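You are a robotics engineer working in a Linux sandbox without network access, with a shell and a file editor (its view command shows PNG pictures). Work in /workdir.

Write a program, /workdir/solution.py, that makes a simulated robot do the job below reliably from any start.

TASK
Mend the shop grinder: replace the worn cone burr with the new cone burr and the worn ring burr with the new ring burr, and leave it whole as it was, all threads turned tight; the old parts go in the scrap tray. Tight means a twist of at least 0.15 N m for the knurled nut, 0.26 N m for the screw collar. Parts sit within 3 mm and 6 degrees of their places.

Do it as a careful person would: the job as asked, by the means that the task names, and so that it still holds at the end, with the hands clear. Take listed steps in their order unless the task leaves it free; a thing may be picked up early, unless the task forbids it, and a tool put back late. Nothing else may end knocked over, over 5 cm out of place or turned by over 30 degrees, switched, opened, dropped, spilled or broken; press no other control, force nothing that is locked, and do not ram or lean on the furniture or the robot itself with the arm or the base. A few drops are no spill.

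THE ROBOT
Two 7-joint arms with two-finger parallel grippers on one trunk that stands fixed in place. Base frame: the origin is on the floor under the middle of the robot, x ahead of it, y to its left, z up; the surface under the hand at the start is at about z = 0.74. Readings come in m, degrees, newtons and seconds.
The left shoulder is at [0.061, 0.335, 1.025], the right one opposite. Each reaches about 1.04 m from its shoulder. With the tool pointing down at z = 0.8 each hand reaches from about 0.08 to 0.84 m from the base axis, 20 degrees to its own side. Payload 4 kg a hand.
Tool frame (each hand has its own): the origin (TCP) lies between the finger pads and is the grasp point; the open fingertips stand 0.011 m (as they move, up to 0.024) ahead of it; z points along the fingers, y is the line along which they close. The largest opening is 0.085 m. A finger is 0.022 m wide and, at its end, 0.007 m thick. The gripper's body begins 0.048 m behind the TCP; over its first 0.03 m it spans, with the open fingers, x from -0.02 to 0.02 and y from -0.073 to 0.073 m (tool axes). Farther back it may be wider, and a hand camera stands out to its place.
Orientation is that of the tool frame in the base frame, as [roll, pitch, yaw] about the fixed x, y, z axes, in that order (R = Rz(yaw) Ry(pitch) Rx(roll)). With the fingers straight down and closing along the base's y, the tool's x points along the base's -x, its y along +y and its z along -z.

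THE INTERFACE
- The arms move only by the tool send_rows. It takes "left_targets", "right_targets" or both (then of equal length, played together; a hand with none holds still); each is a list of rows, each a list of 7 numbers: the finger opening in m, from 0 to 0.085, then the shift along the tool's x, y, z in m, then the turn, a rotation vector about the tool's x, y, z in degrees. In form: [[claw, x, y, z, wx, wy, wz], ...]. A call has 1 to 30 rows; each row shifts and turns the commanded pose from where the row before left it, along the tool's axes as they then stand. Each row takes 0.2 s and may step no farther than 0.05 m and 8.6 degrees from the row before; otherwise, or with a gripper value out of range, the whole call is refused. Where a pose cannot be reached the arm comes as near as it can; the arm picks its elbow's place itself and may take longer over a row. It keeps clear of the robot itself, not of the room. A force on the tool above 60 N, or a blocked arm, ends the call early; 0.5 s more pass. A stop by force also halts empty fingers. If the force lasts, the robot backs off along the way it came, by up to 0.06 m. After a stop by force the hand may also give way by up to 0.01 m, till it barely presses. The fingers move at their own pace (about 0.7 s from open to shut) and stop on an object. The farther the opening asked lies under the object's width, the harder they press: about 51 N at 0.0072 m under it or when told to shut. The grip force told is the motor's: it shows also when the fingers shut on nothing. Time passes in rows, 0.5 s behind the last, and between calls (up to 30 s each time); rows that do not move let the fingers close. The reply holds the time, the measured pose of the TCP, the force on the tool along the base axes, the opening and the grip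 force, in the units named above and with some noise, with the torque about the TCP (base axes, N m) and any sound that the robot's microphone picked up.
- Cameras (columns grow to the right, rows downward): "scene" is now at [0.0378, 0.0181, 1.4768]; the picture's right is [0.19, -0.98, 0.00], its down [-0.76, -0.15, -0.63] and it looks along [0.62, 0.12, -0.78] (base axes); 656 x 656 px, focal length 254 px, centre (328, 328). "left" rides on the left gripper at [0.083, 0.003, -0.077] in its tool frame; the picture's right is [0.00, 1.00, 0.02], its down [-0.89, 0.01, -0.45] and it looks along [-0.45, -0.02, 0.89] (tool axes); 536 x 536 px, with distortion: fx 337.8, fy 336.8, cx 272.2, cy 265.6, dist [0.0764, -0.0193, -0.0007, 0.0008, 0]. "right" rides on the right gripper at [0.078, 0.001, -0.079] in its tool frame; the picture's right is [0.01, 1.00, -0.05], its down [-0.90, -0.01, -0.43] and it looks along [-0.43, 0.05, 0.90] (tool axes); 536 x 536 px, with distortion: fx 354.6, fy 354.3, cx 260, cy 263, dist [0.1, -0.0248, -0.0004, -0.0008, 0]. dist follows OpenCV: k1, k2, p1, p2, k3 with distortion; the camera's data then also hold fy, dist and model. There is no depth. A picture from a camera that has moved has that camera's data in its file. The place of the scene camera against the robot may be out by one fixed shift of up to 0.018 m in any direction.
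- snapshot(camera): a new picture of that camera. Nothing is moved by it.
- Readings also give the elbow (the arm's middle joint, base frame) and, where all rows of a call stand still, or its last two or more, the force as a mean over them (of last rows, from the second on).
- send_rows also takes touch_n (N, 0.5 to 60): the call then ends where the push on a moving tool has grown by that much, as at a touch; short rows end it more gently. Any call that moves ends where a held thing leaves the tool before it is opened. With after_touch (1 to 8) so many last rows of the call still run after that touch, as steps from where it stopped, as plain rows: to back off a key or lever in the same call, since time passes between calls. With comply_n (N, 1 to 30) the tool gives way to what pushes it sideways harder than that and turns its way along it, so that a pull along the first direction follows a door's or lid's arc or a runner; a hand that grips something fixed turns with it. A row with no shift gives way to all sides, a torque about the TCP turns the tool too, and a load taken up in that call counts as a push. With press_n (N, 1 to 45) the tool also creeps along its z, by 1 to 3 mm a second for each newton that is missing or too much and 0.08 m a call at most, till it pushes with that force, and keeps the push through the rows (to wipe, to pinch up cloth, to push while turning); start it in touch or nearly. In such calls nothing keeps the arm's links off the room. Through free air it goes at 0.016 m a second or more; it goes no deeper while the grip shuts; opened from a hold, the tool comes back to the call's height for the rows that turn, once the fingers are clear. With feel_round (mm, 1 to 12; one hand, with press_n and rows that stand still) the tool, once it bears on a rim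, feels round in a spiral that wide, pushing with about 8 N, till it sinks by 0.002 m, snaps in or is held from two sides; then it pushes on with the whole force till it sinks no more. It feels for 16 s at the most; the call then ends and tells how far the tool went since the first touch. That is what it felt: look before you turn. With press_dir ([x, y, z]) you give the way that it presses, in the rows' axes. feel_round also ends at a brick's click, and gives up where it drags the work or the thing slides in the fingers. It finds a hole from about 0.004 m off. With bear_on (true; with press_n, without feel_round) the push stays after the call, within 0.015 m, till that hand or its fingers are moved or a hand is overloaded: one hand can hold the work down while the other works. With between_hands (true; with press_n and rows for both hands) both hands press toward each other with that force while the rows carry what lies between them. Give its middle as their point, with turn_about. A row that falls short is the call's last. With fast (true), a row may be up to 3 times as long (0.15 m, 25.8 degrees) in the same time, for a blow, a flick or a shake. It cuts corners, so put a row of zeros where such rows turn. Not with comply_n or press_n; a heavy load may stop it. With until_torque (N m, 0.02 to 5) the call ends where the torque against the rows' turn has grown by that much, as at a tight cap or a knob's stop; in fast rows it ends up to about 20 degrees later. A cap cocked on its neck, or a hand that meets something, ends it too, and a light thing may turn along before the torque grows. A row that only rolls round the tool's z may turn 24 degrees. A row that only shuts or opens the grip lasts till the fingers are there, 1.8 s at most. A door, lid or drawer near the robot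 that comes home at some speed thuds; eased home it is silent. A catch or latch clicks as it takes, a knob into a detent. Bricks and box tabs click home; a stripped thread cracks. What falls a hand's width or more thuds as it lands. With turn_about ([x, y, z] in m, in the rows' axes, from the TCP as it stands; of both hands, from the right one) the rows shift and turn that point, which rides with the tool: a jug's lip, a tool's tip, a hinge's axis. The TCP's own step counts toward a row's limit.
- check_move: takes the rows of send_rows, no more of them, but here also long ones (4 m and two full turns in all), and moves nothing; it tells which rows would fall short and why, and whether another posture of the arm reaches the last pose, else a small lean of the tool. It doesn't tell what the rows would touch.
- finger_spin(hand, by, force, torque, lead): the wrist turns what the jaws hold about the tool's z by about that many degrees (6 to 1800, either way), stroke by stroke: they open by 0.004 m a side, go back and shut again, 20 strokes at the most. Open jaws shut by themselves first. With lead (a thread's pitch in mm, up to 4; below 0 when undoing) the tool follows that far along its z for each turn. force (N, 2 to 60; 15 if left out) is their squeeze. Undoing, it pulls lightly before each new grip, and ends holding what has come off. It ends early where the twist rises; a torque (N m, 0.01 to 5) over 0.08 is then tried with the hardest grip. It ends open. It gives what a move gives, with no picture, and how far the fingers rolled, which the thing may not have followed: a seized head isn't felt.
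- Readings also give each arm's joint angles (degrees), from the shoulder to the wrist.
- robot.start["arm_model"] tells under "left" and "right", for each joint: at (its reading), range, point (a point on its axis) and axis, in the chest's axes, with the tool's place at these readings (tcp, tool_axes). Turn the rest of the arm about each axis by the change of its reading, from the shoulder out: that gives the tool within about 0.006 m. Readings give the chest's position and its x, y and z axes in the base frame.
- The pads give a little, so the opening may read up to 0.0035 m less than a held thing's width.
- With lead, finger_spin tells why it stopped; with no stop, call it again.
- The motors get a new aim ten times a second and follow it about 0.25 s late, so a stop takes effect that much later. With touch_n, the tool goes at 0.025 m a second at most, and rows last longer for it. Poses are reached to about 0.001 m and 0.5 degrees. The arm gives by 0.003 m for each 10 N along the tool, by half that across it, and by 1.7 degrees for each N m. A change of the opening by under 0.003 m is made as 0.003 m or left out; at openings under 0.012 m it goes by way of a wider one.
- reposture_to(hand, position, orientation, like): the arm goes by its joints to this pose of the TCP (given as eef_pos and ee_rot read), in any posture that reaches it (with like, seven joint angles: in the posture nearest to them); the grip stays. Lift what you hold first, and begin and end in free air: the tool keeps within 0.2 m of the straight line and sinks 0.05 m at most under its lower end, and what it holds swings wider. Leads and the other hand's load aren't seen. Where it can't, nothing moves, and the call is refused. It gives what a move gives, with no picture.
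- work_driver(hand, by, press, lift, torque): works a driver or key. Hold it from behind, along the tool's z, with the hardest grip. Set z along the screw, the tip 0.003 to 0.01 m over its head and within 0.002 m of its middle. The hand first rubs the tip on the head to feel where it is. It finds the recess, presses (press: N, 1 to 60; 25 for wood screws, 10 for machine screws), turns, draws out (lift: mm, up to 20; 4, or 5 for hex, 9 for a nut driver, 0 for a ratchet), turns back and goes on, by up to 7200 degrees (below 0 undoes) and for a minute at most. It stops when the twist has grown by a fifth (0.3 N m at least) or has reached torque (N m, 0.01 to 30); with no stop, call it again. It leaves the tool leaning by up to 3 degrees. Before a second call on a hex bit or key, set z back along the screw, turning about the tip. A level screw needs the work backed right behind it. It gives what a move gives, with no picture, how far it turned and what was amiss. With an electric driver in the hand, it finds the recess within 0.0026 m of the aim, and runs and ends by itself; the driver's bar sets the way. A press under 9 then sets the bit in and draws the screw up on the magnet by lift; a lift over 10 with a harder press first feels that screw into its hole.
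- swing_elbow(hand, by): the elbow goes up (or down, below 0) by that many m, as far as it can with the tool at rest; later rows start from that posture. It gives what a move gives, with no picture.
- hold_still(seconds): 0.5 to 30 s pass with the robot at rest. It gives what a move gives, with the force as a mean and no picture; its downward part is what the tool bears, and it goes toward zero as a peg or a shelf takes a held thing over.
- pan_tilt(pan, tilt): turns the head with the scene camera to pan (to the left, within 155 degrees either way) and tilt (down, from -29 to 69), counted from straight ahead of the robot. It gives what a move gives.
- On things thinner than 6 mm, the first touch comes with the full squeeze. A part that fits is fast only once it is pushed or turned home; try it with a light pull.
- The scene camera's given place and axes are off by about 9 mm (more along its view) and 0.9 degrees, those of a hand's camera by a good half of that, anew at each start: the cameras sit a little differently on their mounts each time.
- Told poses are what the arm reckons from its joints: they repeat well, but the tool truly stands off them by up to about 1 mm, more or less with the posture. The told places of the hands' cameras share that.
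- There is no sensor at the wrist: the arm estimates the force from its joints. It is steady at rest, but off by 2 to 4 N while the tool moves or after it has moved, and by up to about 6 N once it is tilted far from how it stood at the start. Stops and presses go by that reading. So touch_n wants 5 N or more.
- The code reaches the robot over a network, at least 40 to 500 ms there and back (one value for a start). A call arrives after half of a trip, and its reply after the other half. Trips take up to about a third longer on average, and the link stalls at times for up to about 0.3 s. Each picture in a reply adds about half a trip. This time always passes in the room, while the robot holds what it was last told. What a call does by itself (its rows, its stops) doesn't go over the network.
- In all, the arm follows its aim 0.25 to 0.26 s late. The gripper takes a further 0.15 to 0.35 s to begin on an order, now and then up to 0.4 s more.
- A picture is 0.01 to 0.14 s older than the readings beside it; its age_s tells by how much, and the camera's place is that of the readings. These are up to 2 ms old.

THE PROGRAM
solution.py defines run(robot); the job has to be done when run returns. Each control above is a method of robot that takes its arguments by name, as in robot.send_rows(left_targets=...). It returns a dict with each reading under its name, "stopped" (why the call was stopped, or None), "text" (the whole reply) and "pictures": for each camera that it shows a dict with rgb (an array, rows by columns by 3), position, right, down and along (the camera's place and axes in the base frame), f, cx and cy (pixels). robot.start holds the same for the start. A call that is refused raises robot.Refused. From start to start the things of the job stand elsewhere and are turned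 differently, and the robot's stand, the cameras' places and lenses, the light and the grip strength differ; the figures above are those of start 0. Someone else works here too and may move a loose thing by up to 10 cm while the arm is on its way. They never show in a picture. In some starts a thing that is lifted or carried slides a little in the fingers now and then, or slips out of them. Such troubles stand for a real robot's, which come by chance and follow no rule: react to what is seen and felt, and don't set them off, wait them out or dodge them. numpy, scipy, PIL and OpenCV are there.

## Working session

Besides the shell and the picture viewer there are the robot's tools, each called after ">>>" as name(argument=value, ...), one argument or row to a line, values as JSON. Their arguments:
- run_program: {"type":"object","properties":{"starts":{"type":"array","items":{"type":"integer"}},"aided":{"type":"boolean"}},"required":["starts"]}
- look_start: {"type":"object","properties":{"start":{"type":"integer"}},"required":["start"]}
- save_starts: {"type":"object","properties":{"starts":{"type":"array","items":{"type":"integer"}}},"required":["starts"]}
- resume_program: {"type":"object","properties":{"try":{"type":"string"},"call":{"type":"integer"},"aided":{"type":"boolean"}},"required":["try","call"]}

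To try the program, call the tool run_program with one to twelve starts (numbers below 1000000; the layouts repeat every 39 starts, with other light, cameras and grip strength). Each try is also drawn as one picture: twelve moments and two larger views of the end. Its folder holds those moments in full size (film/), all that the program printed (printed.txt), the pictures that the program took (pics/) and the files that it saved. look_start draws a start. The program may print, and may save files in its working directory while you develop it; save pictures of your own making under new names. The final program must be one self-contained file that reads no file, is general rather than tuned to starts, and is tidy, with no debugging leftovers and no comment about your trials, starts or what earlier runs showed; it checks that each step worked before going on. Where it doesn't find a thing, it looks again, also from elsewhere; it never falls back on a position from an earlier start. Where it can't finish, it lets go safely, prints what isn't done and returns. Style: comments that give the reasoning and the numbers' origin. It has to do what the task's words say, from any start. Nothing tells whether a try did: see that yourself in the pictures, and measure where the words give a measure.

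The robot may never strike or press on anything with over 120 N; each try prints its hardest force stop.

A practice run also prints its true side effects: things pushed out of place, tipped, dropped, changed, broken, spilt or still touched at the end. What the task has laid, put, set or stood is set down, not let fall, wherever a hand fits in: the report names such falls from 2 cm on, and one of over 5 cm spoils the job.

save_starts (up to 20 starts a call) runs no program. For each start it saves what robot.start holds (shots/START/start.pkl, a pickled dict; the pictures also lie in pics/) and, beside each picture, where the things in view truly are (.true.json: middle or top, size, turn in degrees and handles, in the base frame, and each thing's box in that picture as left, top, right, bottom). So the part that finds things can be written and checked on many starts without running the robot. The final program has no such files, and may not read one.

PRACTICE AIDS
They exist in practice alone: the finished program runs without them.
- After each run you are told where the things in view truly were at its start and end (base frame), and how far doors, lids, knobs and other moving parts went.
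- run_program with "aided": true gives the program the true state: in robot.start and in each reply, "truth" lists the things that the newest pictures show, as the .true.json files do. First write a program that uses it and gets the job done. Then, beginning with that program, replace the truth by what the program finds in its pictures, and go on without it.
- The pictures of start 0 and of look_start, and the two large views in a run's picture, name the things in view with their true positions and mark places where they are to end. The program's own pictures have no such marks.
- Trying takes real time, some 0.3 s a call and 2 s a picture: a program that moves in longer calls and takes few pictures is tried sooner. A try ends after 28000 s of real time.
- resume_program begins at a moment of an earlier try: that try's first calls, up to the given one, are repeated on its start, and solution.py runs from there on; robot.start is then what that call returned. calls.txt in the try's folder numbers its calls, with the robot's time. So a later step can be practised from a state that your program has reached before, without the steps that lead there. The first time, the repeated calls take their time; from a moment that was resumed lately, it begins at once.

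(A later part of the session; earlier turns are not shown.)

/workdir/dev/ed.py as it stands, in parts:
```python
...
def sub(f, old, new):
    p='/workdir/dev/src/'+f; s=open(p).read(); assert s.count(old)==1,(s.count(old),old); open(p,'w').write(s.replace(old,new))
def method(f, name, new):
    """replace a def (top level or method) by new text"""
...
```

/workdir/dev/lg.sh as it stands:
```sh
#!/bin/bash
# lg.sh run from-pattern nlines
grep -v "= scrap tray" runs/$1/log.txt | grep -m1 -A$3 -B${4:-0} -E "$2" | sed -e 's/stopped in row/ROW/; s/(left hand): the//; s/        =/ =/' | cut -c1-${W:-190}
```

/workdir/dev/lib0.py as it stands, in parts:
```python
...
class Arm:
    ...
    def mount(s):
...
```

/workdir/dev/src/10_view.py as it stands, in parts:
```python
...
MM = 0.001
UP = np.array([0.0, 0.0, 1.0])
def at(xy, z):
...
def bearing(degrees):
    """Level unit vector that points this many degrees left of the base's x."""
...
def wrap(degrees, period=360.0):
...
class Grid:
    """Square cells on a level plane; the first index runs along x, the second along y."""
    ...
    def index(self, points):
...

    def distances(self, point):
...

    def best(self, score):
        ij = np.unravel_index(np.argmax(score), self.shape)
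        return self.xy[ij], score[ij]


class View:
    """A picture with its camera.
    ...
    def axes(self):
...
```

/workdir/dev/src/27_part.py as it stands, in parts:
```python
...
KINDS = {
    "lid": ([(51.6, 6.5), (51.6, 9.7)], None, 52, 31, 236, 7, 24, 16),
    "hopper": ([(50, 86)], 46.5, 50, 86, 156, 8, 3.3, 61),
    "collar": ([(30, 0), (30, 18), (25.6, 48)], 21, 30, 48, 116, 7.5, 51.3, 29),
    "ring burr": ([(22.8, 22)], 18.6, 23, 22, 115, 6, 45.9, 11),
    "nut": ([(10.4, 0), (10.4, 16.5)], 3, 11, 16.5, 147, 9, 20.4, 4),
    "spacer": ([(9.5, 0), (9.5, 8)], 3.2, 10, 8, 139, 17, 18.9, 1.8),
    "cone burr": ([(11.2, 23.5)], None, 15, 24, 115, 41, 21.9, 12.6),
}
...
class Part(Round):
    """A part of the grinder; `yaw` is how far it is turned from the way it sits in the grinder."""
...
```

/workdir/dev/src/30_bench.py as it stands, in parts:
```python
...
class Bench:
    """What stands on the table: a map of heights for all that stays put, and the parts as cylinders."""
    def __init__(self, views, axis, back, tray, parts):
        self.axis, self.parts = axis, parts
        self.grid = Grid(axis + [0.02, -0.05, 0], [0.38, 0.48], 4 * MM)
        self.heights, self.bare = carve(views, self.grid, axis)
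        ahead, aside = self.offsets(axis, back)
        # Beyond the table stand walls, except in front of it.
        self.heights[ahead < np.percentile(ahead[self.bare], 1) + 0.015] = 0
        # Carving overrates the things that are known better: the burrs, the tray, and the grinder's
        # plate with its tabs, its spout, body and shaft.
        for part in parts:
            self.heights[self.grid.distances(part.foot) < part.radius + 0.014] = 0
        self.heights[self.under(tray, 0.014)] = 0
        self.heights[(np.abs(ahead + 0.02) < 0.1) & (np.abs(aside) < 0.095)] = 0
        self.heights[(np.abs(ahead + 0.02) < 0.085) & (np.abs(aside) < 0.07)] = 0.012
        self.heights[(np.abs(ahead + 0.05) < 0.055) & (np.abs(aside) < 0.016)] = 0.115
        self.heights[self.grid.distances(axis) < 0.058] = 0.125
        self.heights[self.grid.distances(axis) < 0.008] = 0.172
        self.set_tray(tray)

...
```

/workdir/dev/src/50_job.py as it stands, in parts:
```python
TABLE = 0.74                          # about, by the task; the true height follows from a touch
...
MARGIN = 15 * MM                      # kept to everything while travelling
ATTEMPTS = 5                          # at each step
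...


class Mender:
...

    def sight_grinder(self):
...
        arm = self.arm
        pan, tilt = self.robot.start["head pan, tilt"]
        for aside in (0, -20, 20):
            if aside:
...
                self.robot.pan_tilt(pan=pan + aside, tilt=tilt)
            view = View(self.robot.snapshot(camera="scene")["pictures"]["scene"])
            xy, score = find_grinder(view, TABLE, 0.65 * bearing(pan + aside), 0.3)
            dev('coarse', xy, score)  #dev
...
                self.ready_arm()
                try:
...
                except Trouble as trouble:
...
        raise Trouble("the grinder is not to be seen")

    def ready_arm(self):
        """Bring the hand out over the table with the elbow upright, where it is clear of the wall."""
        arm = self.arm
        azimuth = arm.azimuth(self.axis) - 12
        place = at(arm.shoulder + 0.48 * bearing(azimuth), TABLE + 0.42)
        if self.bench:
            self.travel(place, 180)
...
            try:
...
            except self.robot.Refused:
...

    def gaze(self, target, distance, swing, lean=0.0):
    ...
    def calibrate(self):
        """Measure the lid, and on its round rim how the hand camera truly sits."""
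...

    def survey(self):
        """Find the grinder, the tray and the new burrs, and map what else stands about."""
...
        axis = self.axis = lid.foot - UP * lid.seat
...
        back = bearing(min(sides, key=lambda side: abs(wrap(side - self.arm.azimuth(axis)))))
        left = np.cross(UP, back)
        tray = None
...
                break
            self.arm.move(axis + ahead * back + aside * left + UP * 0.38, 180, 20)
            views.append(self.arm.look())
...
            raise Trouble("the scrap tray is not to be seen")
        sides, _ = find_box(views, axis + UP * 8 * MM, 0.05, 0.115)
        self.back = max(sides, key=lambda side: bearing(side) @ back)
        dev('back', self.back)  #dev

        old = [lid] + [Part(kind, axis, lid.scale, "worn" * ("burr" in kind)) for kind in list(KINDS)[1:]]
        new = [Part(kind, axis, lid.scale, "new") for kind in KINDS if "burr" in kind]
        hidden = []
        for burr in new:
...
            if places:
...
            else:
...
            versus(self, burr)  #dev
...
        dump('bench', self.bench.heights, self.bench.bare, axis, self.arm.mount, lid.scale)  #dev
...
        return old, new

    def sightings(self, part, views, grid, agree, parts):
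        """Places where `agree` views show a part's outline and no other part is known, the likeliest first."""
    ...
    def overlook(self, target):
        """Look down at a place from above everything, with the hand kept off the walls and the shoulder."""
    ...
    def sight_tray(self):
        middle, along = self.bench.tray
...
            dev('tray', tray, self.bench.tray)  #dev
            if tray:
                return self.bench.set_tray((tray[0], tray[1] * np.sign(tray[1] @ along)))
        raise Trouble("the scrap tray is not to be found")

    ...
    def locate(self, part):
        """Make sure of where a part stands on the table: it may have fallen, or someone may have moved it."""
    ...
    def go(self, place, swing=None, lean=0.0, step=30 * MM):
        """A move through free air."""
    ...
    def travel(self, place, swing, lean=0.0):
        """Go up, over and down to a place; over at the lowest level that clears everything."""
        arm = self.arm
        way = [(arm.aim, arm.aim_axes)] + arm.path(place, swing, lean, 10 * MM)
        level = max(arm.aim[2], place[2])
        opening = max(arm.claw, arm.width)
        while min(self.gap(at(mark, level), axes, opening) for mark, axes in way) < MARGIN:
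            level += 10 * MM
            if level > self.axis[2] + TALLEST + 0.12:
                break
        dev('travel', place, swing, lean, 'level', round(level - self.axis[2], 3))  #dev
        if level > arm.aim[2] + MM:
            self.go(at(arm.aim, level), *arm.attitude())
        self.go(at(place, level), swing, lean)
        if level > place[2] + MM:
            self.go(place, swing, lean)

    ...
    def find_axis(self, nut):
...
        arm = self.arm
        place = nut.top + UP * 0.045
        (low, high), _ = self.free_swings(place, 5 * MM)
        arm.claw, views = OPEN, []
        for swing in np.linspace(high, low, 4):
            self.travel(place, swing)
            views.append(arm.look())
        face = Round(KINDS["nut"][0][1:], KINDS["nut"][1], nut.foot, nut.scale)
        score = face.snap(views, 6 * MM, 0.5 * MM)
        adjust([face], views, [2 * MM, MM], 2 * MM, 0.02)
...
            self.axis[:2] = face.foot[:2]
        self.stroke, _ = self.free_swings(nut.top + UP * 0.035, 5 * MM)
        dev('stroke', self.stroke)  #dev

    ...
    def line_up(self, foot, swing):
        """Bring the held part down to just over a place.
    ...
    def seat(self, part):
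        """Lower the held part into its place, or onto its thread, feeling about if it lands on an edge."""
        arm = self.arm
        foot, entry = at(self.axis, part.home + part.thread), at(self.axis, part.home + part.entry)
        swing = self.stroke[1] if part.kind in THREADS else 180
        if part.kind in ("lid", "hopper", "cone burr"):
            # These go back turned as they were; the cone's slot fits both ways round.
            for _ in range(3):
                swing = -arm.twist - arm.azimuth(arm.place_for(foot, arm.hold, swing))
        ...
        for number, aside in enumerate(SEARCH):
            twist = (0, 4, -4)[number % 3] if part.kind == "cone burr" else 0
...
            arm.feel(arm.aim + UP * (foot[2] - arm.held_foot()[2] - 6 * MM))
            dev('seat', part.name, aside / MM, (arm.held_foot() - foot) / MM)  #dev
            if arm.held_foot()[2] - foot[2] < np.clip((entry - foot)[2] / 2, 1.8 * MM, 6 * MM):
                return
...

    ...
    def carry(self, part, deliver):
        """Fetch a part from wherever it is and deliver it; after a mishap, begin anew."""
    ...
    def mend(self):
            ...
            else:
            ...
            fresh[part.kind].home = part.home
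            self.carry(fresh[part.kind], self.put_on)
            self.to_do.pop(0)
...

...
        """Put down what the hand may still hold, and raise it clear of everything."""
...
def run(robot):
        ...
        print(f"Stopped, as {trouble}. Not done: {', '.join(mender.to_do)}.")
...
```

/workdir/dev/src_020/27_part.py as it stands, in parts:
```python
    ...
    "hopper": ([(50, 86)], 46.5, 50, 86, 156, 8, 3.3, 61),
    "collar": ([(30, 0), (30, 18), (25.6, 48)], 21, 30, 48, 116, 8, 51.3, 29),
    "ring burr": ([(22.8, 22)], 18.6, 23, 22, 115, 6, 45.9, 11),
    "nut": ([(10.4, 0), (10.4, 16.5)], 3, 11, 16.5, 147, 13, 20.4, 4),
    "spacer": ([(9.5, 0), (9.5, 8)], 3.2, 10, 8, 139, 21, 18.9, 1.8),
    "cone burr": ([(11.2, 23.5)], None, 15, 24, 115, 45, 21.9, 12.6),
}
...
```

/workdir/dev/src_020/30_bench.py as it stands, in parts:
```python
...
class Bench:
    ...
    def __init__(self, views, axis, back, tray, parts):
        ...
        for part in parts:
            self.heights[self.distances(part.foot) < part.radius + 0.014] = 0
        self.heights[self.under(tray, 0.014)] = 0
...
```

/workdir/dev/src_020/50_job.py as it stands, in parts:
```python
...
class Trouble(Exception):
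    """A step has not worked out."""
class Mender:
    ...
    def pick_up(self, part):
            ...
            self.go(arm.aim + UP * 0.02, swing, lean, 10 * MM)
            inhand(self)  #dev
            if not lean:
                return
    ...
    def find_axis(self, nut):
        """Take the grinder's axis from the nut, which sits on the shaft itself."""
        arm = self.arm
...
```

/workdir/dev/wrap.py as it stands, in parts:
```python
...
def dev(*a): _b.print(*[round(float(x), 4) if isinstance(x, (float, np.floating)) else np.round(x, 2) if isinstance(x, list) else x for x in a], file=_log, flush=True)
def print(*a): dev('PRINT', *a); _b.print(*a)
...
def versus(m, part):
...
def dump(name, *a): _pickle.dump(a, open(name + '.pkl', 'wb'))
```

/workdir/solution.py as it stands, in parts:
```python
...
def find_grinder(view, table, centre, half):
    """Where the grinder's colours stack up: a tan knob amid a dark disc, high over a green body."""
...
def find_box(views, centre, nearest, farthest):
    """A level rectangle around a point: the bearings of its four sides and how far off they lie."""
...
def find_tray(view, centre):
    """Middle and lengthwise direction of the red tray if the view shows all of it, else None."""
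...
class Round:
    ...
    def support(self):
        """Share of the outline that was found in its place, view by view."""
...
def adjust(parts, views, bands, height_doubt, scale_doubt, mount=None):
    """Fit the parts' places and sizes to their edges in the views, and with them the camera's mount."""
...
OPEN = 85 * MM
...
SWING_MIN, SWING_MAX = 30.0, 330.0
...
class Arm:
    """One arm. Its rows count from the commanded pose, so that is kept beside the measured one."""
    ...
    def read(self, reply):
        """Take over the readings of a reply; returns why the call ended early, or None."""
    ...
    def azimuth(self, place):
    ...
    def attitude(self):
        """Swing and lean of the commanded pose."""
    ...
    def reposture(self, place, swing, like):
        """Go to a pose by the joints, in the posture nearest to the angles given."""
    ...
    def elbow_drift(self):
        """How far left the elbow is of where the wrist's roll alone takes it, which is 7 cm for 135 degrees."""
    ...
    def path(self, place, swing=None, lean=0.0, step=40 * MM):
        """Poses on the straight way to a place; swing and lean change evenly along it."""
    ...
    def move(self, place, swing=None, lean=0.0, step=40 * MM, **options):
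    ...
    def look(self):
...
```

```bash
cd /workdir && grep -h "^sighting" runs/020_*/log.txt | awk '{print $3,$NF}' | head -64 | tr '\n' ' '; cat > /tmp/e2.py <<'E'
import sys,re; sys.path.insert(0,'/workdir/dev')
from ed import *
sub('10_view.py','''    def best(self, score):''','''    def distances(self, point):
        return np.linalg.norm(self.xy - point[:2], axis=-1)

    def best(self, score):''')
p='/workdir/dev/src/30_bench.py'; s=open(p).read()
s=s.replace('''    def distances(self, point):
        return np.linalg.norm(self.grid.xy - point[:2], axis=-1)

''','').replace('self.distances(','self.grid.distances(')
open(p,'w').write(s)
f='27_part.py'
sub(f,'116, 8, 51.3','116, 7.5, 51.3'); sub(f,'147, 13, 20.4','147, 9, 20.4'); sub(f,'139, 21, 18.9','139, 17, 18.9'); sub(f,'115, 45, 21.9','115, 41, 21.9')
f='50_job.py'
sub(f,'''ATTEMPTS = 5                          # at each step
''','''ATTEMPTS = 5                          # at each step
# Where a seat is felt for, along the tool's x and y. The fits take in a part from about 0.8 mm off;
# the jaws centre it along y, so the pattern is longer along x.
SEARCH = MM * np.array([(0, 0)] + [(side * x, side * y) for x, y in
                                   [(1.1, 0), (0.55, 0.95), (-0.55, 0.95), (2.2, 0), (1.65, 0.95), (-1.65, 0.95),
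                                    (0, 1.9), (3.3, 0)] for side in (1, -1)])
''')
method(f,'sight_grinder','''
    def sight_grinder(self):
        """Find the grinder roughly from the head, then measure its lid with the hand's camera."""
        arm = self.arm
        pan, tilt = self.robot.start["head pan, tilt"]
        for aside in (0, -20, 20):
            if aside:
                arm.claw, arm.mount[:] = OPEN, 0
                arm.move(at(arm.aim, TABLE + 0.45))
                arm.move(at(arm.shoulder + 0.45 * bearing(pan - 60), TABLE + 0.45), 90)
                self.robot.pan_tilt(pan=pan + aside, tilt=tilt)
            view = View(self.robot.snapshot(camera="scene")["pictures"]["scene"])
            xy, score = find_grinder(view, TABLE, 0.65 * bearing(pan + aside), 0.3)
            dev('coarse', xy, score)  #dev
            if score > (0.25 if aside else 0.33):
                self.axis = at(xy, TABLE)
                self.ready_arm()
                try:
                    return self.calibrate()
                except Trouble as trouble:
                    print(f"Looking again, as {trouble}.")
        raise Trouble("the grinder is not to be seen")
''')
sub(f,'''        try:
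            arm.reposture(place, 180, upright)
        except self.robot.Refused:
            arm.move(place, np.clip(arm.attitude()[0], 40, 320))
            arm.reposture(place, 180, upright)
        dev('ready', arm.elbow_drift())  #dev
''','''        for swing in (np.clip(arm.attitude()[0], SWING_MIN, SWING_MAX), 180):
            try:
                return arm.reposture(place, 180, like=[12 - azimuth, 20, 15, 70, 0, 90, 0])
            except self.robot.Refused:
                dev('refused')  #dev
                arm.move(place, swing)
''')
sub(f,'''        upright = [12 - azimuth, 20, 15, 70, 0, 90, 0]
''','')
method(f,'survey','''
    def survey(self):
        """Find the grinder, the tray and the new burrs, and map what else stands about."""
        Arm(self.robot, "right").move(np.array([0.35, -0.42, 1.18]), 320)   # out of the way
        lid, views = self.sight_grinder()
        axis = self.axis = lid.foot - UP * lid.seat
        sides, _ = find_box(views, axis + UP * 8 * MM, 0.05, 0.115)   # the plate that it stands on
        back = bearing(min(sides, key=lambda side: abs(wrap(side - self.arm.azimuth(axis)))))
        left = np.cross(UP, back)
        tray = None
        for number, (ahead, aside) in enumerate([(-0.15, -0.2), (0, -0.33), (0.1, -0.13), (0.1, 0.13), (-0.15, 0.15),
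                                                 (0, 0.18), (0.18, 0.18), (0, 0)]):
            if tray and number >= 5:
                break
            self.arm.move(axis + ahead * back + aside * left + UP * 0.38, 180, 20)
            views.append(self.arm.look())
            tray = find_tray(views[-1], axis + 0.1 * back + 0.1 * left) or tray
        if not tray:
            raise Trouble("the scrap tray is not to be seen")
        sides, _ = find_box(views, axis + UP * 8 * MM, 0.05, 0.115)
        self.back = max(sides, key=lambda side: bearing(side) @ back)
        dev('back', self.back)  #dev

        old = [lid] + [Part(kind, axis, lid.scale, "worn" * ("burr" in kind)) for kind in list(KINDS)[1:]]
        new = [Part(kind, axis, lid.scale, "new") for kind in KINDS if "burr" in kind]
        hidden = []
        for burr in new:
            places = self.sightings(burr, views, Grid(axis - 0.1 * left, [0.33, 0.42], 1.5 * MM), 3, new)
            if places:
                burr.foot = places[0]
            else:
                hidden.append(burr)
            versus(self, burr)  #dev
        self.bench = Bench(views, axis, bearing(self.back), tray, old + new)
        dump('bench', self.bench.heights, self.bench.bare, axis, self.arm.mount, lid.scale)  #dev
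        for burr in hidden:
            self.locate(burr)
        return old, new
''')
sub(f,'''        for aside in (0, 0.1, -0.1):
            tray = find_tray(self.overlook(middle + aside * bearing(self.back)), middle)''','''        for target in [middle] + [middle + 0.1 * bearing(self.back + side) for side in (0, 180, 270)]:
            tray = find_tray(self.overlook(target), middle)''')
sub(f,'claw, opening = arm.claw, max(arm.claw, arm.width)','opening = max(arm.claw, arm.width)')
sub(f,'''            # Jaws that are to open wait until they are clear.
            arm.claw = min(claw, arm.width)
            self.go(at(arm.aim, level), *arm.attitude())
            arm.claw = claw
''','''            self.go(at(arm.aim, level), *arm.attitude())
''')
sub(f,'''        if score < 0.3:
            raise Trouble("the nut is not to be seen")
        adjust([face], views, [2 * MM, MM], 2 * MM, 0.02)
        dev('axis', score, (face.foot - nut.foot) / MM, face.scale, face.support()); perview(face, views)  #dev
        self.axis[:2] = face.foot[:2]
''','''        adjust([face], views, [2 * MM, MM], 2 * MM, 0.02)
        dev('axis', score, (face.foot - nut.foot) / MM, face.scale, face.support())  #dev
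        if score > 0.3 and np.linalg.norm((face.foot - self.axis)[:2]) < 2.5 * MM:
            self.axis[:2] = face.foot[:2]
''')
sub(f,'''"""Take the grinder's axis from the nut, which sits on the shaft itself."""''','''"""Refine the grinder's axis on the nut, which sits on the shaft itself."""''')
sub(f,'''< max((entry - foot)[2] / 2, 2 * MM) * (part.entry < 0.03) + 6 * MM * (part.entry > 0.03):''','''< np.clip((entry - foot)[2] / 2, 1.8 * MM, 6 * MM):''')
sub(f,'''        inhand(self)  #dev
''','')
sub(f,'self.line_up(entry + at(arm.axes[:, :2] @ aside, 0), swing + twist)','self.line_up(entry + at(arm.axes[:, :2] @ aside, 1.5 * MM), swing + twist)')
sub(f,'''            self.carry(fresh[part.kind], self.put_on)
            self.to_do.pop(0)
''','''            self.carry(fresh[part.kind], self.put_on)
            self.to_do.pop(0)
        self.travel(self.axis + 0.15 * bearing(self.back - 120) + UP * 0.42, 180)
''')
sub(f,'''    def leave(self):''','''    def give_up(self):''')
sub(f,'''    mender.leave()''','''        mender.give_up()''')
p='/workdir/dev/wrap.py'; s=open(p).read(); s=s[:s.index('def perview')]; open(p,'w').write(s)
E
python /tmp/e2.py && dev/build.sh && python -m pyflakes solution.py 2>/dev/null | head
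```

```text
ring 0.8839 ring 0.4226 ring 0.3775 ring 0.3423 cone 0.853 cone 0.5993 cone 0.4947 cone 0.4914 ring 0.8399 ring 0.4112 ring 0.3706 ring 0.3618 cone 0.8947 cone 0.6201 cone 0.52 cone 0.5162 ring 0.8414 ring 0.3878 ring 0.3469 ring 0.3242 cone 0.9048 cone 0.6379 cone 0.5154 cone 0.507 ring 0.8433 ring 0.4365 ring 0.4145 ring 0.4108 cone 0.8304 cone 0.611 cone 0.5315 cone 0.4861 cone 0.7525 cone 0.6242 cone 0.5385 cone 0.529 cone 0.8145 cone 0.6465 cone 0.4959 cone 0.3923 ring 0.8813 ring 0.4454 ring 0.4102 ring 0.361 cone 0.8703 cone 0.602 cone 0.4805 cone 0.4674 ring 0.9071 ring 0.3983 ring 0.3922 ring 0.3609 cone 0.8714 cone 0.6226 cone 0.6103 cone 0.5156 cone 0.876 cone 0.5357 cone 0.3689 cone 0.2802 ring 0.8916 ring 0.4143 ring 0.3673 ring 0.3636 1358 solution.py
```

>>> run_program(
  starts=[1,28,31,2,3,4,5,6,7,8,9,23],
  aided=true,
)

```text
start 1: the program ran to its end; ended at 1802 s after 1043 calls; force stops 0; side effects: none; picture: runs/021_start1/film.png
truly, at the start (base frame, m): new cone burr middle [0.718, -0.107, 0.762], turned -8.0 degrees; new ring burr middle [0.515, -0.065, 0.761], turned -139.0 degrees; bean hopper middle [0.627, 0.13, 0.953], turned -94.0 degrees; hopper lid middle [0.627, 0.13, 1.006], turned -94.0 degrees; screw collar middle [0.627, 0.13, 0.892], turned -94.0 degrees; scrap tray top [0.73, 0.321, 0.754], turned -92.0 degrees; outlet gate middle [0.476, -0.205, 0.792], turned -117.0 degrees; slotted block middle [0.476, -0.205, 0.761], turned -117.0 degrees; tumbler middle [0.533, 0.26, 0.796], turned 24.0 degrees
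truly, at the end (base frame, m): bean hopper middle [0.627, 0.131, 0.953], turned -94.0 degrees; hopper lid middle [0.627, 0.131, 1.006], turned -94.0 degrees; screw collar middle [0.627, 0.13, 0.892], turned 44.0 degrees; worn cone burr middle [0.731, 0.283, 0.766], turned -94.0 degrees; worn ring burr middle [0.731, 0.343, 0.765], turned -74.0 degrees; scrap tray top [0.731, 0.321, 0.754], turned -91.0 degrees; outlet gate middle [0.476, -0.205, 0.792], turned -117.0 degrees
Beginning this step anew, as the nut is not to be found.
Beginning this step anew, as the new cone burr does not sit right.
Beginning this step anew, as the new ring burr does not sit right.
Beginning this step anew, as the new ring burr does not sit right.

start 28: the program ran to its end; ended at 1031 s after 691 calls; force stops 0; side effects: gr scrap was pushed out of place; gr ring worn was dropped, not set down; picture: runs/021_start28/film.png
truly, at the start (base frame, m): new cone burr middle [0.492, -0.117, 0.761], turned 176.0 degrees; new ring burr middle [0.498, -0.234, 0.76], turned 120.0 degrees; bean hopper middle [0.628, 0.009, 0.95], turned -103.0 degrees; hopper lid middle [0.628, 0.009, 1.004], turned -103.0 degrees; screw collar middle [0.628, 0.009, 0.891], turned -103.0 degrees; scrap tray top [0.78, 0.189, 0.753], turned -98.0 degrees; thick bleach bottle middle [0.566, 0.186, 0.883], turned -133.0 degrees; outlet gate middle [0.439, -0.286, 0.792], turned -145.0 degrees; chaff brush middle [0.58, -0.159, 0.849], turned -72.0 degrees; slotted block middle [0.439, -0.286, 0.761], turned -145.0 degrees
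truly, at the end (base frame, m): new cone burr middle [0.492, -0.117, 0.761], turned 176.0 degrees; new ring burr middle [0.498, -0.234, 0.76], turned 120.0 degrees; bean hopper middle [0.435, -0.173, 0.793], turned -157.0 degrees; finger guard middle [0.435, -0.173, 0.792], turned -157.0 degrees; hopper lid middle [0.668, 0.269, 0.765], turned -156.0 degrees; knurled nut middle [0.628, 0.009, 0.906], turned -104.0 degrees; screw collar middle [0.46, -0.037, 0.774], turned -134.0 degrees; worn cone burr middle [0.628, 0.009, 0.878], turned -104.0 degrees; worn ring burr middle [0.687, 0.168, 0.767], turned -79.0 degrees; scrap tray top [0.651, 0.135, 0.762], turned -120.0 degrees; thick bleach bottle middle [0.566, 0.186, 0.883], turned -133.0 degrees; scrap tray middle [0.652, 0.136, 0.772], turned -120.0 degrees; outlet gate middle [0.439, -0.286, 0.792], turned -145.0 degrees; steel arm middle [0.471, -0.398, 0.769], turned -8.0 degrees; slotted block middle [0.439, -0.286, 0.761], turned -145.0 degrees
Beginning this step anew, as the lid is not to be found.
Beginning this step anew, as the lid is not to be found.
Beginning this step anew, as the collar is not to be found.
Beginning this step anew, as the collar is not to be found.
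Beginning this step anew, as the worn ring burr is not to be found.
Beginning this step anew, as the worn ring burr slipped out of the fingers.
Beginning this step anew, as the arm was stopped (stopped in row 1 (left hand): the held thing left the tool; the commanded pose is now the measured one).
Beginning this step anew, as the worn ring burr could not be picked up.
Beginning this step anew, as the worn ring burr could not be picked up.
Stopped, as the worn ring burr gave trouble 5 times. Not done: take off the worn ring burr, take off the nut, take off the spacer, take off the worn cone burr, fit the new cone burr, fit the spacer, fit the nut, fit the new ring burr, fit the collar, fit the hopper, fit the lid.

start 31: the program ran to its end; ended at 2107 s after 1361 calls; force stops 0; side effects: none; picture: runs/021_start31/film.png
truly, at the start (base frame, m): new cone burr middle [0.709, -0.025, 0.744], turned -105.0 degrees; new ring burr middle [0.659, -0.052, 0.743], turned 97.0 degrees; bean hopper middle [0.635, 0.105, 0.941], turned -95.0 degrees; hopper lid middle [0.635, 0.105, 0.997], turned -95.0 degrees; screw collar middle [0.635, 0.105, 0.879], turned -95.0 degrees; scrap tray top [0.76, 0.272, 0.735], turned -104.0 degrees
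truly, at the end (base frame, m): bean hopper middle [0.635, 0.105, 0.941], turned -95.0 degrees; hopper lid middle [0.636, 0.105, 0.997], turned -95.0 degrees; screw collar middle [0.635, 0.105, 0.879], turned 169.0 degrees; worn cone burr middle [0.753, 0.237, 0.748], turned -21.0 degrees; worn ring burr middle [0.768, 0.295, 0.747], turned -76.0 degrees; scrap tray top [0.761, 0.272, 0.735], turned -104.0 degrees; scrap tray middle [0.761, 0.272, 0.746], turned -104.0 degrees; tumbler middle [0.532, 0.314, 0.777], turned -176.0 degrees
Beginning this step anew, as the collar is not to be found.
Beginning this step anew, as the nut is not to be found.
Beginning this step anew, as the nut is not to be found.
Beginning this step anew, as the nut is not to be found.
Beginning this step anew, as the nut is not to be found.
Beginning this step anew, as the spacer is not to be found.
Beginning this step anew, as the lid slipped out of the fingers.
Beginning this step anew, as the lid does not sit right.
Beginning this step anew, as the lid does not sit right.
Beginning this step anew, as the lid is not to be found.
Beginning this step anew, as the lid is not to be found.
Stopped, as the lid gave trouble 5 times. Not done: fit the lid.

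start 2: the program ran to its end; ended at 1495 s after 803 calls; force stops 0; side effects: none; picture: runs/021_start2/film.png
truly, at the start (base frame, m): new cone burr middle [0.564, -0.045, 0.749], turned 107.0 degrees; new ring burr middle [0.476, -0.049, 0.748], turned 18.0 degrees; bean hopper middle [0.547, 0.223, 0.937], turned -85.0 degrees; hopper lid middle [0.547, 0.223, 0.989], turned -85.0 degrees; screw collar middle [0.547, 0.223, 0.877], turned -85.0 degrees; scrap tray top [0.637, 0.403, 0.741], turned -91.0 degrees; outlet gate middle [0.48, -0.139, 0.778], turned -58.0 degrees; slotted block middle [0.48, -0.139, 0.748], turned -58.0 degrees; white bush middle [0.556, -0.107, 0.751], turned -58.0 degrees
truly, at the end (base frame, m): bean hopper middle [0.548, 0.223, 0.937], turned -83.0 degrees; hopper lid middle [0.548, 0.223, 0.989], turned -85.0 degrees; screw collar middle [0.547, 0.223, 0.877], turned -19.0 degrees; worn cone burr middle [0.635, 0.367, 0.753], turned -69.0 degrees; worn ring burr middle [0.637, 0.426, 0.752], turned -62.0 degrees; scrap tray top [0.637, 0.403, 0.741], turned -91.0 degrees; outlet gate middle [0.48, -0.139, 0.778], turned -58.0 degrees

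start 3: the program ran to its end; ended at 1460 s after 819 calls; force stops 0; side effects: none; picture: runs/021_start3/film.png
truly, at the start (base frame, m): new cone burr middle [0.492, -0.152, 0.756], turned 113.0 degrees; new ring burr middle [0.394, 0.142, 0.755], turned -97.0 degrees; bean hopper middle [0.525, 0.176, 0.953], turned -89.0 degrees; hopper lid middle [0.525, 0.176, 1.009], turned -89.0 degrees; screw collar middle [0.525, 0.176, 0.891], turned -89.0 degrees; scrap tray top [0.624, 0.391, 0.748], turned -103.0 degrees; outlet gate middle [0.398, -0.144, 0.788], turned -47.0 degrees; slotted block middle [0.398, -0.144, 0.756], turned -47.0 degrees
truly, at the end (base frame, m): bean hopper middle [0.524, 0.176, 0.953], turned -90.0 degrees; hopper lid middle [0.525, 0.176, 1.009], turned -89.0 degrees; screw collar middle [0.525, 0.176, 0.891], turned 4.0 degrees; worn cone burr middle [0.616, 0.355, 0.761], turned -99.0 degrees; worn ring burr middle [0.63, 0.412, 0.76], turned -62.0 degrees; scrap tray top [0.624, 0.391, 0.748], turned -103.0 degrees; outlet gate middle [0.398, -0.144, 0.788], turned -47.0 degrees; brass arm middle [0.468, -0.322, 0.765], turned -5.0 degrees

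start 4: the program ran to its end; ended at 1236 s after 772 calls; force stops 0; side effects: none; picture: runs/021_start4/film.png
truly, at the start (base frame, m): new cone burr middle [0.58, 0.04, 0.759], turned 159.0 degrees; new ring burr middle [0.734, 0.048, 0.758], turned 104.0 degrees; bean hopper middle [0.653, 0.149, 0.957], turned -88.0 degrees; hopper lid middle [0.653, 0.149, 1.012], turned -88.0 degrees; screw collar middle [0.653, 0.149, 0.894], turned -88.0 degrees; scrap tray top [0.728, 0.363, 0.75], turned -73.0 degrees; washing-up liquid middle [0.531, 0.33, 0.842], turned -29.0 degrees; outlet gate middle [0.536, -0.182, 0.788], turned -80.0 degrees; slotted block middle [0.536, -0.182, 0.758], turned -80.0 degrees
truly, at the end (base frame, m): new cone burr middle [0.58, 0.04, 0.759], turned 159.0 degrees; new ring burr middle [0.734, 0.048, 0.758], turned 104.0 degrees; bean hopper middle [0.629, 0.291, 0.792], turned -76.0 degrees; finger guard middle [0.629, 0.292, 0.791], turned -76.0 degrees; hopper lid middle [0.605, -0.076, 0.763], turned -108.0 degrees; knurled nut middle [0.653, 0.149, 0.91], turned -88.0 degrees; screw collar middle [0.505, 0.059, 0.772], turned -118.0 degrees; worn ring burr middle [0.653, 0.149, 0.88], turned -88.0 degrees; outlet gate middle [0.536, -0.182, 0.788], turned -80.0 degrees; washing-up liquid middle [0.531, 0.33, 0.842], turned -29.0 degrees
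Beginning this step anew, as the lid is not to be found.
Beginning this step anew, as the collar is not to be found.
Beginning this step anew, as the collar is not to be found.
Beginning this step anew, as the collar is not to be found.
Beginning this step anew, as the collar is not to be found.
Beginning this step anew, as the worn ring burr is not to be found.
Beginning this step anew, as the worn ring burr is not to be found.
Beginning this step anew, as the worn ring burr is not to be found.
Beginning this step anew, as the worn ring burr is not to be found.
Beginning this step anew, as the worn ring burr is not to be found.
Stopped, as the worn ring burr gave trouble 5 times. Not done: take off the worn ring burr, take off the nut, take off the spacer, take off the worn cone burr, fit the new cone burr, fit the spacer, fit the nut, fit the new ring burr, fit the collar, fit the hopper, fit the lid.

start 5: the program ran to its end; ended at 1478 s after 816 calls; force stops 0; side effects: none; picture: runs/021_start5/film.png
truly, at the start (base frame, m): new cone burr middle [0.537, 0.098, 0.757], turned 175.0 degrees; new ring burr middle [0.422, -0.091, 0.756], turned -122.0 degrees; bean hopper middle [0.456, 0.181, 0.947], turned -85.0 degrees; hopper lid middle [0.456, 0.181, 1.0], turned -85.0 degrees; screw collar middle [0.456, 0.181, 0.887], turned 92.0 degrees; scrap tray top [0.553, 0.379, 0.749], turned -67.0 degrees; outlet gate middle [0.364, -0.189, 0.789], turned -88.0 degrees; white bush middle [0.455, -0.166, 0.757], turned -105.0 degrees; star knob middle [0.597, -0.138, 0.76], turned -32.0 degrees; slotted block middle [0.364, -0.189, 0.757], turned -88.0 degrees; leaflet middle [0.772, 0.029, 0.887], turned -89.0 degrees; steel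 arm middle [0.507, -0.241, 0.765], turned 11.0 degrees
truly, at the end (base frame, m): bean hopper middle [0.456, 0.181, 0.946], turned -86.0 degrees; hopper lid middle [0.457, 0.18, 0.999], turned -85.0 degrees; screw collar middle [0.456, 0.181, 0.886], turned 64.0 degrees; worn cone burr middle [0.568, 0.346, 0.761], turned -77.0 degrees; worn ring burr middle [0.544, 0.399, 0.76], turned -57.0 degrees; scrap tray top [0.553, 0.379, 0.749], turned -67.0 degrees; outlet gate middle [0.364, -0.189, 0.789], turned -88.0 degrees

start 6: the program ran to its end; ended at 1511 s after 871 calls; force stops 0; side effects: none; picture: runs/021_start6/film.png
truly, at the start (base frame, m): new cone burr middle [0.554, 0.037, 0.752], turned -36.0 degrees; new ring burr middle [0.59, -0.103, 0.751], turned 150.0 degrees; bean hopper middle [0.66, 0.16, 0.941], turned -88.0 degrees; hopper lid middle [0.66, 0.16, 0.995], turned -88.0 degrees; screw collar middle [0.66, 0.16, 0.882], turned -88.0 degrees; scrap tray top [0.766, 0.337, 0.744], turned -71.0 degrees; washing-up liquid middle [0.518, 0.308, 0.836], turned 44.0 degrees
truly, at the end (base frame, m): bean hopper middle [0.66, 0.159, 0.941], turned -88.0 degrees; hopper lid middle [0.66, 0.16, 0.995], turned -86.0 degrees; screw collar middle [0.66, 0.16, 0.882], turned -157.0 degrees; worn cone burr middle [0.779, 0.303, 0.756], turned -59.0 degrees; worn ring burr middle [0.76, 0.359, 0.755], turned -69.0 degrees; scrap tray top [0.766, 0.337, 0.744], turned -71.0 degrees; outlet gate middle [0.583, -0.192, 0.786], turned -50.0 degrees
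Beginning this step anew, as the new cone burr does not sit right.
Beginning this step anew, as the new cone burr does not sit right.

start 7: the program ran to its end; ended at 1974 s after 1214 calls; force stops 0; side effects: none; picture: runs/021_start7/film.png
truly, at the start (base frame, m): new cone burr middle [0.527, 0.114, 0.742], turned -162.0 degrees; new ring burr middle [0.643, 0.053, 0.741], turned -28.0 degrees; bean hopper middle [0.598, 0.255, 0.932], turned -85.0 degrees; hopper lid middle [0.598, 0.255, 0.986], turned -85.0 degrees; screw collar middle [0.598, 0.255, 0.872], turned 94.0 degrees; scrap tray top [0.672, 0.469, 0.734], turned -83.0 degrees; outlet gate middle [0.486, -0.143, 0.775], turned -134.0 degrees; slotted block middle [0.486, -0.143, 0.743], turned -134.0 degrees
truly, at the end (base frame, m): new cone burr middle [0.527, 0.114, 0.742], turned -162.0 degrees; new ring burr middle [0.643, 0.053, 0.741], turned -28.0 degrees; spacer ring middle [0.468, 0.149, 0.734], turned -61.0 degrees; bean hopper middle [0.723, 0.329, 0.774], turned -79.0 degrees; finger guard middle [0.722, 0.329, 0.773], turned -79.0 degrees; hopper lid middle [0.539, 0.477, 0.746], turned -59.0 degrees; knurled nut middle [0.59, 0.105, 0.739], turned 134.0 degrees; screw collar middle [0.683, 0.141, 0.755], turned -49.0 degrees; worn cone burr middle [0.598, 0.254, 0.859], turned -85.0 degrees; worn ring burr middle [0.673, 0.49, 0.745], turned -62.0 degrees; scrap tray top [0.672, 0.469, 0.734], turned -83.0 degrees; outlet gate middle [0.486, -0.143, 0.775], turned -134.0 degrees; white bush middle [0.611, -0.078, 0.743], turned -75.0 degrees; star knob middle [0.732, -0.046, 0.746], turned -126.0 degrees; steel arm middle [0.642, -0.18, 0.75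], turned 6.0 degrees; slotted block middle [0.486, -0.143, 0.743], turned -134.0 degrees
Beginning this step anew, as the spacer is not to be found.
Beginning this step anew, as the spacer is not to be found.
Beginning this step anew, as the spacer is not to be found.
Beginning this step anew, as the worn cone burr is not to be found.
Beginning this step anew, as the worn cone burr is not to be found.
Beginning this step anew, as the worn cone burr is not to be found.
Beginning this step anew, as the worn cone burr is not to be found.
Beginning this step anew, as the worn cone burr is not to be found.
Stopped, as the worn cone burr gave trouble 5 times. Not done: take off the worn cone burr, fit the new cone burr, fit the spacer, fit the nut, fit the new ring burr, fit the collar, fit the hopper, fit the lid.

start 8: the program ran to its end; ended at 1564 s after 993 calls; force stops 1, the hardest at 60 N; side effects: none; picture: runs/021_start8/film.png
truly, at the start (base frame, m): new cone burr middle [0.531, 0.066, 0.752], turned -159.0 degrees; new ring burr middle [0.669, 0.114, 0.751], turned -75.0 degrees; bean hopper middle [0.583, 0.258, 0.941], turned -81.0 degrees; hopper lid middle [0.583, 0.258, 0.995], turned -81.0 degrees; screw collar middle [0.583, 0.258, 0.882], turned 138.0 degrees; scrap tray top [0.662, 0.458, 0.744], turned -98.0 degrees; outlet gate middle [0.553, -0.07, 0.784], turned -56.0 degrees; slotted block middle [0.553, -0.07, 0.752], turned -56.0 degrees
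truly, at the end (base frame, m): new cone burr middle [0.531, 0.066, 0.752], turned -159.0 degrees; new ring burr middle [0.664, 0.48, 0.755], turned 3.0 degrees; spacer ring middle [0.619, 0.059, 0.743], turned -154.0 degrees; bean hopper middle [0.54, 0.504, 0.784], turned 163.0 degrees; finger guard middle [0.539, 0.504, 0.783], turned 163.0 degrees; hopper lid middle [0.455, 0.384, 0.755], turned -65.0 degrees; knurled nut middle [0.587, 0.107, 0.748], turned 179.0 degrees; screw collar middle [0.455, 0.136, 0.764], turned 45.0 degrees; worn cone burr middle [0.583, 0.258, 0.869], turned -81.0 degrees; worn ring burr middle [0.583, 0.258, 0.868], turned -84.0 degrees; scrap tray top [0.662, 0.458, 0.744], turned -98.0 degrees; outlet gate middle [0.553, -0.07, 0.784], turned -56.0 degrees; leaflet middle [0.842, 0.183, 0.868], turned -87.0 degrees; slotted block middle [0.553, -0.07, 0.752], turned -56.0 degrees; white bush middle [0.663, -0.092, 0.752], turned -106.0 degrees
Beginning this step anew, as the lid is not to be found.
Beginning this step anew, as the worn cone burr is not to be found.
Beginning this step anew, as the worn cone burr is not to be found.
Beginning this step anew, as the worn cone burr is not to be found.
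Beginning this step anew, as the worn cone burr is not to be found.
Beginning this step anew, as the worn cone burr is not to be found.
Stopped, as the worn cone burr gave trouble 5 times. Not done: take off the worn cone burr, fit the new cone burr, fit the spacer, fit the nut, fit the new ring burr, fit the collar, fit the hopper, fit the lid.

start 9: the program ran to its end; ended at 2253 s after 1226 calls; force stops 0; side effects: none; picture: runs/021_start9/film.png
truly, at the start (base frame, m): new cone burr middle [0.476, 0.101, 0.745], turned 97.0 degrees; new ring burr middle [0.436, -0.05, 0.744], turned 157.0 degrees; bean hopper middle [0.606, 0.121, 0.944], turned -101.0 degrees; hopper lid middle [0.606, 0.121, 1.0], turned -101.0 degrees; screw collar middle [0.606, 0.121, 0.881], turned -101.0 degrees; scrap tray top [0.762, 0.277, 0.736], turned -90.0 degrees; outlet gate middle [0.466, -0.219, 0.775], turned -68.0 degrees; slotted block middle [0.466, -0.219, 0.744], turned -68.0 degrees
truly, at the end (base frame, m): bean hopper middle [0.606, 0.121, 0.944], turned -101.0 degrees; hopper lid middle [0.606, 0.121, 1.0], turned -101.0 degrees; screw collar middle [0.606, 0.121, 0.881], turned 173.0 degrees; worn cone burr middle [0.764, 0.241, 0.749], turned -27.0 degrees; worn ring burr middle [0.764, 0.3, 0.748], turned -83.0 degrees; scrap tray top [0.762, 0.277, 0.736], turned -90.0 degrees; tumbler middle [0.656, -0.025, 0.778], turned -7.0 degrees; outlet gate middle [0.466, -0.219, 0.775], turned -68.0 degrees
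Beginning this step anew, as the collar is not to be found.
Beginning this step anew, as the worn ring burr is not to be found.
Beginning this step anew, as the worn ring burr is not to be found.
Beginning this step anew, as the nut is not to be found.
Beginning this step anew, as the spacer is not to be found.
Beginning this step anew, as the spacer is not to be found.
Beginning this step anew, as the spacer is not to be found.

start 23: the program ran to its end; ended at 1850 s after 1023 calls; force stops 0; side effects: none; picture: runs/021_start23/film.png
truly, at the start (base frame, m): new cone burr middle [0.478, -0.149, 0.744], turned 172.0 degrees; new ring burr middle [0.593, -0.048, 0.744], turned -169.0 degrees; bean hopper middle [0.609, 0.151, 0.936], turned -95.0 degrees; hopper lid middle [0.609, 0.151, 0.99], turned -95.0 degrees; screw collar middle [0.609, 0.151, 0.875], turned -95.0 degrees; scrap tray top [0.715, 0.342, 0.737], turned -84.0 degrees; thick bleach bottle middle [0.485, 0.324, 0.865], turned -144.0 degrees; outlet gate middle [0.461, -0.212, 0.776], turned -95.0 degrees; slotted block middle [0.461, -0.212, 0.744], turned -95.0 degrees
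truly, at the end (base frame, m): bean hopper middle [0.609, 0.151, 0.936], turned -97.0 degrees; hopper lid middle [0.608, 0.15, 0.99], turned -95.0 degrees; screw collar middle [0.609, 0.151, 0.875], turned -29.0 degrees; worn cone burr middle [0.721, 0.306, 0.749], turned -94.0 degrees; worn ring burr middle [0.713, 0.365, 0.748], turned -64.0 degrees; scrap tray top [0.715, 0.342, 0.737], turned -84.0 degrees; washing-up liquid middle [0.735, -0.056, 0.828], turned -84.0 degrees; thick bleach bottle middle [0.485, 0.324, 0.865], turned -144.0 degrees; outlet gate middle [0.461, -0.212, 0.776], turned -95.0 degrees
Beginning this step anew, as the lid is not to be found.
Beginning this step anew, as the new cone burr does not sit right.
Beginning this step anew, as the spacer does not sit right.
Beginning this step anew, as the lid does not sit right.
Beginning this step anew, as the lid is not to be found.
```

```bash
cd /workdir && for r in runs/021_*; do echo -n "${r:9} "; grep "^top" $r/log.txt | sed -E 's/^top //; s/ burr//; s/\[ *[-0-9.e]+ +[-0-9.e]+ +([-0-9]+\.[0-9]?)[0-9 ]*\]/\1/; s/True //; s/False/NO/' | tr '\n' ';' | cut -c1-420; echo; done; W=200 dev/lg.sh 021_start4 "^top lid" 0 8 | grep -v "^ ="; W=200 dev/lg.sh 021_start4 "^top collar" 0 8 | grep -v "^ ="
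```

```text
start1 lid 0.7;collar 0.7;worn ring 1.5;nut NO 0.3;nut 0.4;spacer 0.4;worn cone 1.1;new cone NO 0.;new cone -0.2;new cone -0.1;spacer 0.;nut 0.2;nut 0.1;new ring NO -0.3;new ring -0.4;new ring NO -0.2;new ring -0.2;new ring -0.4;collar NO -0.1;collar 0.;collar -0.2;lid 0.;

start2 lid 0.9;collar 0.6;worn ring 1.3;nut 0.5;spacer 0.3;worn cone 0.9;new cone -0.1;spacer -0.1;nut 0.1;nut -0.1;new ring -0.3;collar 0.;collar 0.;lid -0.2;

start23 lid NO 0.1;lid 0.2;collar 0.2;worn ring 0.9;nut -0.1;spacer -0.2;worn cone 0.6;new cone NO -0.1;new cone -0.1;new cone 0.1;spacer NO 0.1;spacer 0.2;spacer 0.1;nut 0.;nut 0.2;new ring -0.4;collar -0.1;collar -0.2;lid NO -0.1;lid NO -0.3;lid -0.1;lid -0.1;

start28 lid NO 0.2;lid NO 0.1;lid 0.3;collar NO -0.2;collar NO -0.3;collar -0.4;worn ring NO 0.1;worn ring 0.3;

start3 lid -0.4;collar -0.6;worn ring 0.1;nut -0.7;spacer -0.8;worn cone -0.3;new cone 0.5;spacer 0.;nut 0.;nut 0.2;new ring -0.1;collar 0.1;collar 0.1;lid 0.;

start31 lid -0.4;collar NO -0.3;collar -0.4;worn ring 0.1;nut NO -0.4;nut NO -0.6;nut NO -0.6;nut NO -0.4;nut -0.6;spacer NO -0.8;spacer -0.6;worn cone -0.0;new cone 0.;spacer -0.1;nut NO 0.1;nut 0.1;nut 0.1;new ring 0.;collar 0.;collar 0.1;lid NO 0.;lid 0.1;lid NO -0.1;lid NO 0.1;lid NO 0.;

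start4 lid NO -0.8;lid -0.6;collar NO -1.2;collar NO -1.0;collar NO -1.2;collar NO -1.1;collar -0.7;worn ring NO -0.4;worn ring NO -0.6;worn ring NO -0.6;worn ring NO -0.7;worn ring NO -0.6;

start5 lid 0.7;collar 0.6;worn ring 0.6;nut -0.0;spacer -0.2;worn cone 0.5;new cone 0.;spacer 0.;nut 0.1;nut 0.2;new ring -0.1;collar -0.5;collar -0.6;lid -0.4;

start6 lid 1.0;collar 0.6;worn ring 1.5;nut 0.5;spacer 0.8;worn cone 1.1;new cone NO 0.2;new cone 0.2;new cone NO 0.1;new cone 0.2;new cone 0.1;spacer -0.3;nut 0.2;nut 0.2;new ring 0.;collar NO 0.3;collar 0.3;collar 0.2;lid 0.;

start7 lid 0.8;collar -0.3;worn ring -0.2;nut -0.7;spacer NO -1.1;spacer NO -1.1;spacer NO -0.9;spacer -0.9;worn cone NO -0.3;

start8 lid NO 1.3;lid 1.0;collar 0.2;worn ring NO 0.2;nut -0.4;spacer -0.6;worn cone -0.1;worn cone 0.1;worn cone 0.;worn cone 0.1;worn cone 0.2;

start9 lid -0.5;collar NO -0.8;collar -0.9;worn ring NO -0.2;worn ring NO -0.3;worn ring -0.3;nut NO -1.1;nut -0.9;spacer NO -1.2;spacer NO -1.2;spacer NO -1.2;spacer -1.0;worn cone -0.4;new cone 0.;spacer -0.1;nut -0.1;nut 0.1;new ring -0.2;collar -0.1;collar 0.1;lid 0.1;

travel [0.653  0.1491 1.0808] 180.0 0.0 level 0.38
  44 send n=8 c=14.3  t=86.3 p=[0.6523 0.1473 1.1273] r=[179.9 -5.6 -17.7] w=0.0145 g=0.1 F=[-1.2 -0.5 -0.2] T=[0.06 -0.01 0.41] q3=8.1  
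  45 send n=2 c=14.3  t=87.6 p=[0.6532 0.1483 1.0806] r=[-180.0 -0.2 -17.6] w=0.0145 g=0.1 F=[-2.0 -1.1 0.2] T=[0.19 -0.06 0.2] q3=8.0  
  46 send n=3 c=14.3 {'touch_n': 6} t=89.0 p=[0.6529 0.1474 1.069] r=[-180.0 -0.2 -17.6] w=0.0145 g=0.0 F=[-1.2 -1.8 0.5] T=[0.24 -0.04 0.27] q3=8.0  
  47 send n=1 c=14.3  t=90.1 p=[0.6529 0.1489 1.068] r=[-180.0 -0.3 -17.6] w=0.0145 g=0.0 F=[-1.6 -2.1 -0.1] T=[0.28 -0.15 0.21] q3=8.0  
  48 send n=2 c=14.3 {'touch_n': 6} t=91.4 p=[0.6529 0.1493 1.0618] r=[-180.0 -0.3 -17.6] w=0.0145 g=0.2 F=[-0.8 -0.5 0.5] T=[-0.02 -0.12 0.21] q3=7.9  
  49 send n=1 c=14.3  t=92.4 p=[0.653 0.1495 1.0593] r=[179.8 0.2 -17.1] w=0.0145 g=0.1 F=[-0.4 -0.3 1.7] T=[-0.01 -0.13 0.29] q3=7.9  
  50 send n=7 c=14.3 {'touch_n': 6} t=94.7 p=[0.6535 0.1495 1.0526] r=[179.8 0.0 -17.1] w=0.0145 g=0.1 F=[0.2 -1.9 4.2] T=[0.21 -0.18 0.33] q3=7.8  
top lid False [ 0.5447  0.4394 -0.8181]
travel [0.653  0.1491 0.9706] 180.0 0.0 level 0.223
  164 send n=1 c=43.0  t=265.1 p=[0.654 0.1494 0.9698] r=[-179.7 0.1 -152.2] w=0.0435 g=0.1 F=[-1.0 -0.4 -0.3] T=[0.03 -0.11 0.09] q3=-23.1  
  165 send n=17 c=43.0  t=269.3 p=[0.654 0.1497 0.9708] r=[179.8 0.0 -17.1] w=0.0435 g=0.1 F=[-0.8 0.3 0.4] T=[-0.05 -0.17 0.06] q3=3.8  
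  166 send n=3 c=43.0 {'touch_n': 6} t=270.8 p=[0.6537 0.1501 0.9585] r=[179.8 0.0 -17.2] w=0.0435 g=0.1 F=[-0.9 -1.3 -0.3] T=[0.05 -0.18 0.15] q3=3.7  
  167 send n=1 c=43.0  t=271.8 p=[0.6528 0.1482 0.9567] r=[-179.7 0.3 -17.7] w=0.0435 g=0.1 F=[-1.3 -0.9 -0.3] T=[0.07 -0.13 0.11] q3=3.8  
  168 send n=2 c=43.0 {'touch_n': 6} t=273.0 p=[0.6531 0.1489 0.9507] r=[-179.8 0.3 -17.7] w=0.0435 g=0.0 F=[-0.7 -0.1 1.9] T=[0.01 -0.06 0.06] q3=3.8  
  169 send n=1 c=43.0  t=274.1 p=[0.6528 0.149 0.9485] r=[-179.9 -0.4 -17.2] w=0.0435 g=0.0 F=[-1.2 -1.4 0.4] T=[0.33 -0.11 0.09] q3=3.8  
  170 send n=7 c=43.0 {'touch_n': 6} t=276.3 p=[0.653 0.149 0.9414] r=[-180.0 -0.5 -17.2] w=0.0435 g=0.6 F=[-2.8 -1.4 4.8] T=[0.28 -0.18 0.15] q3=3.7  
top collar False [ 0.0171 -0.1137 -1.2777]
```

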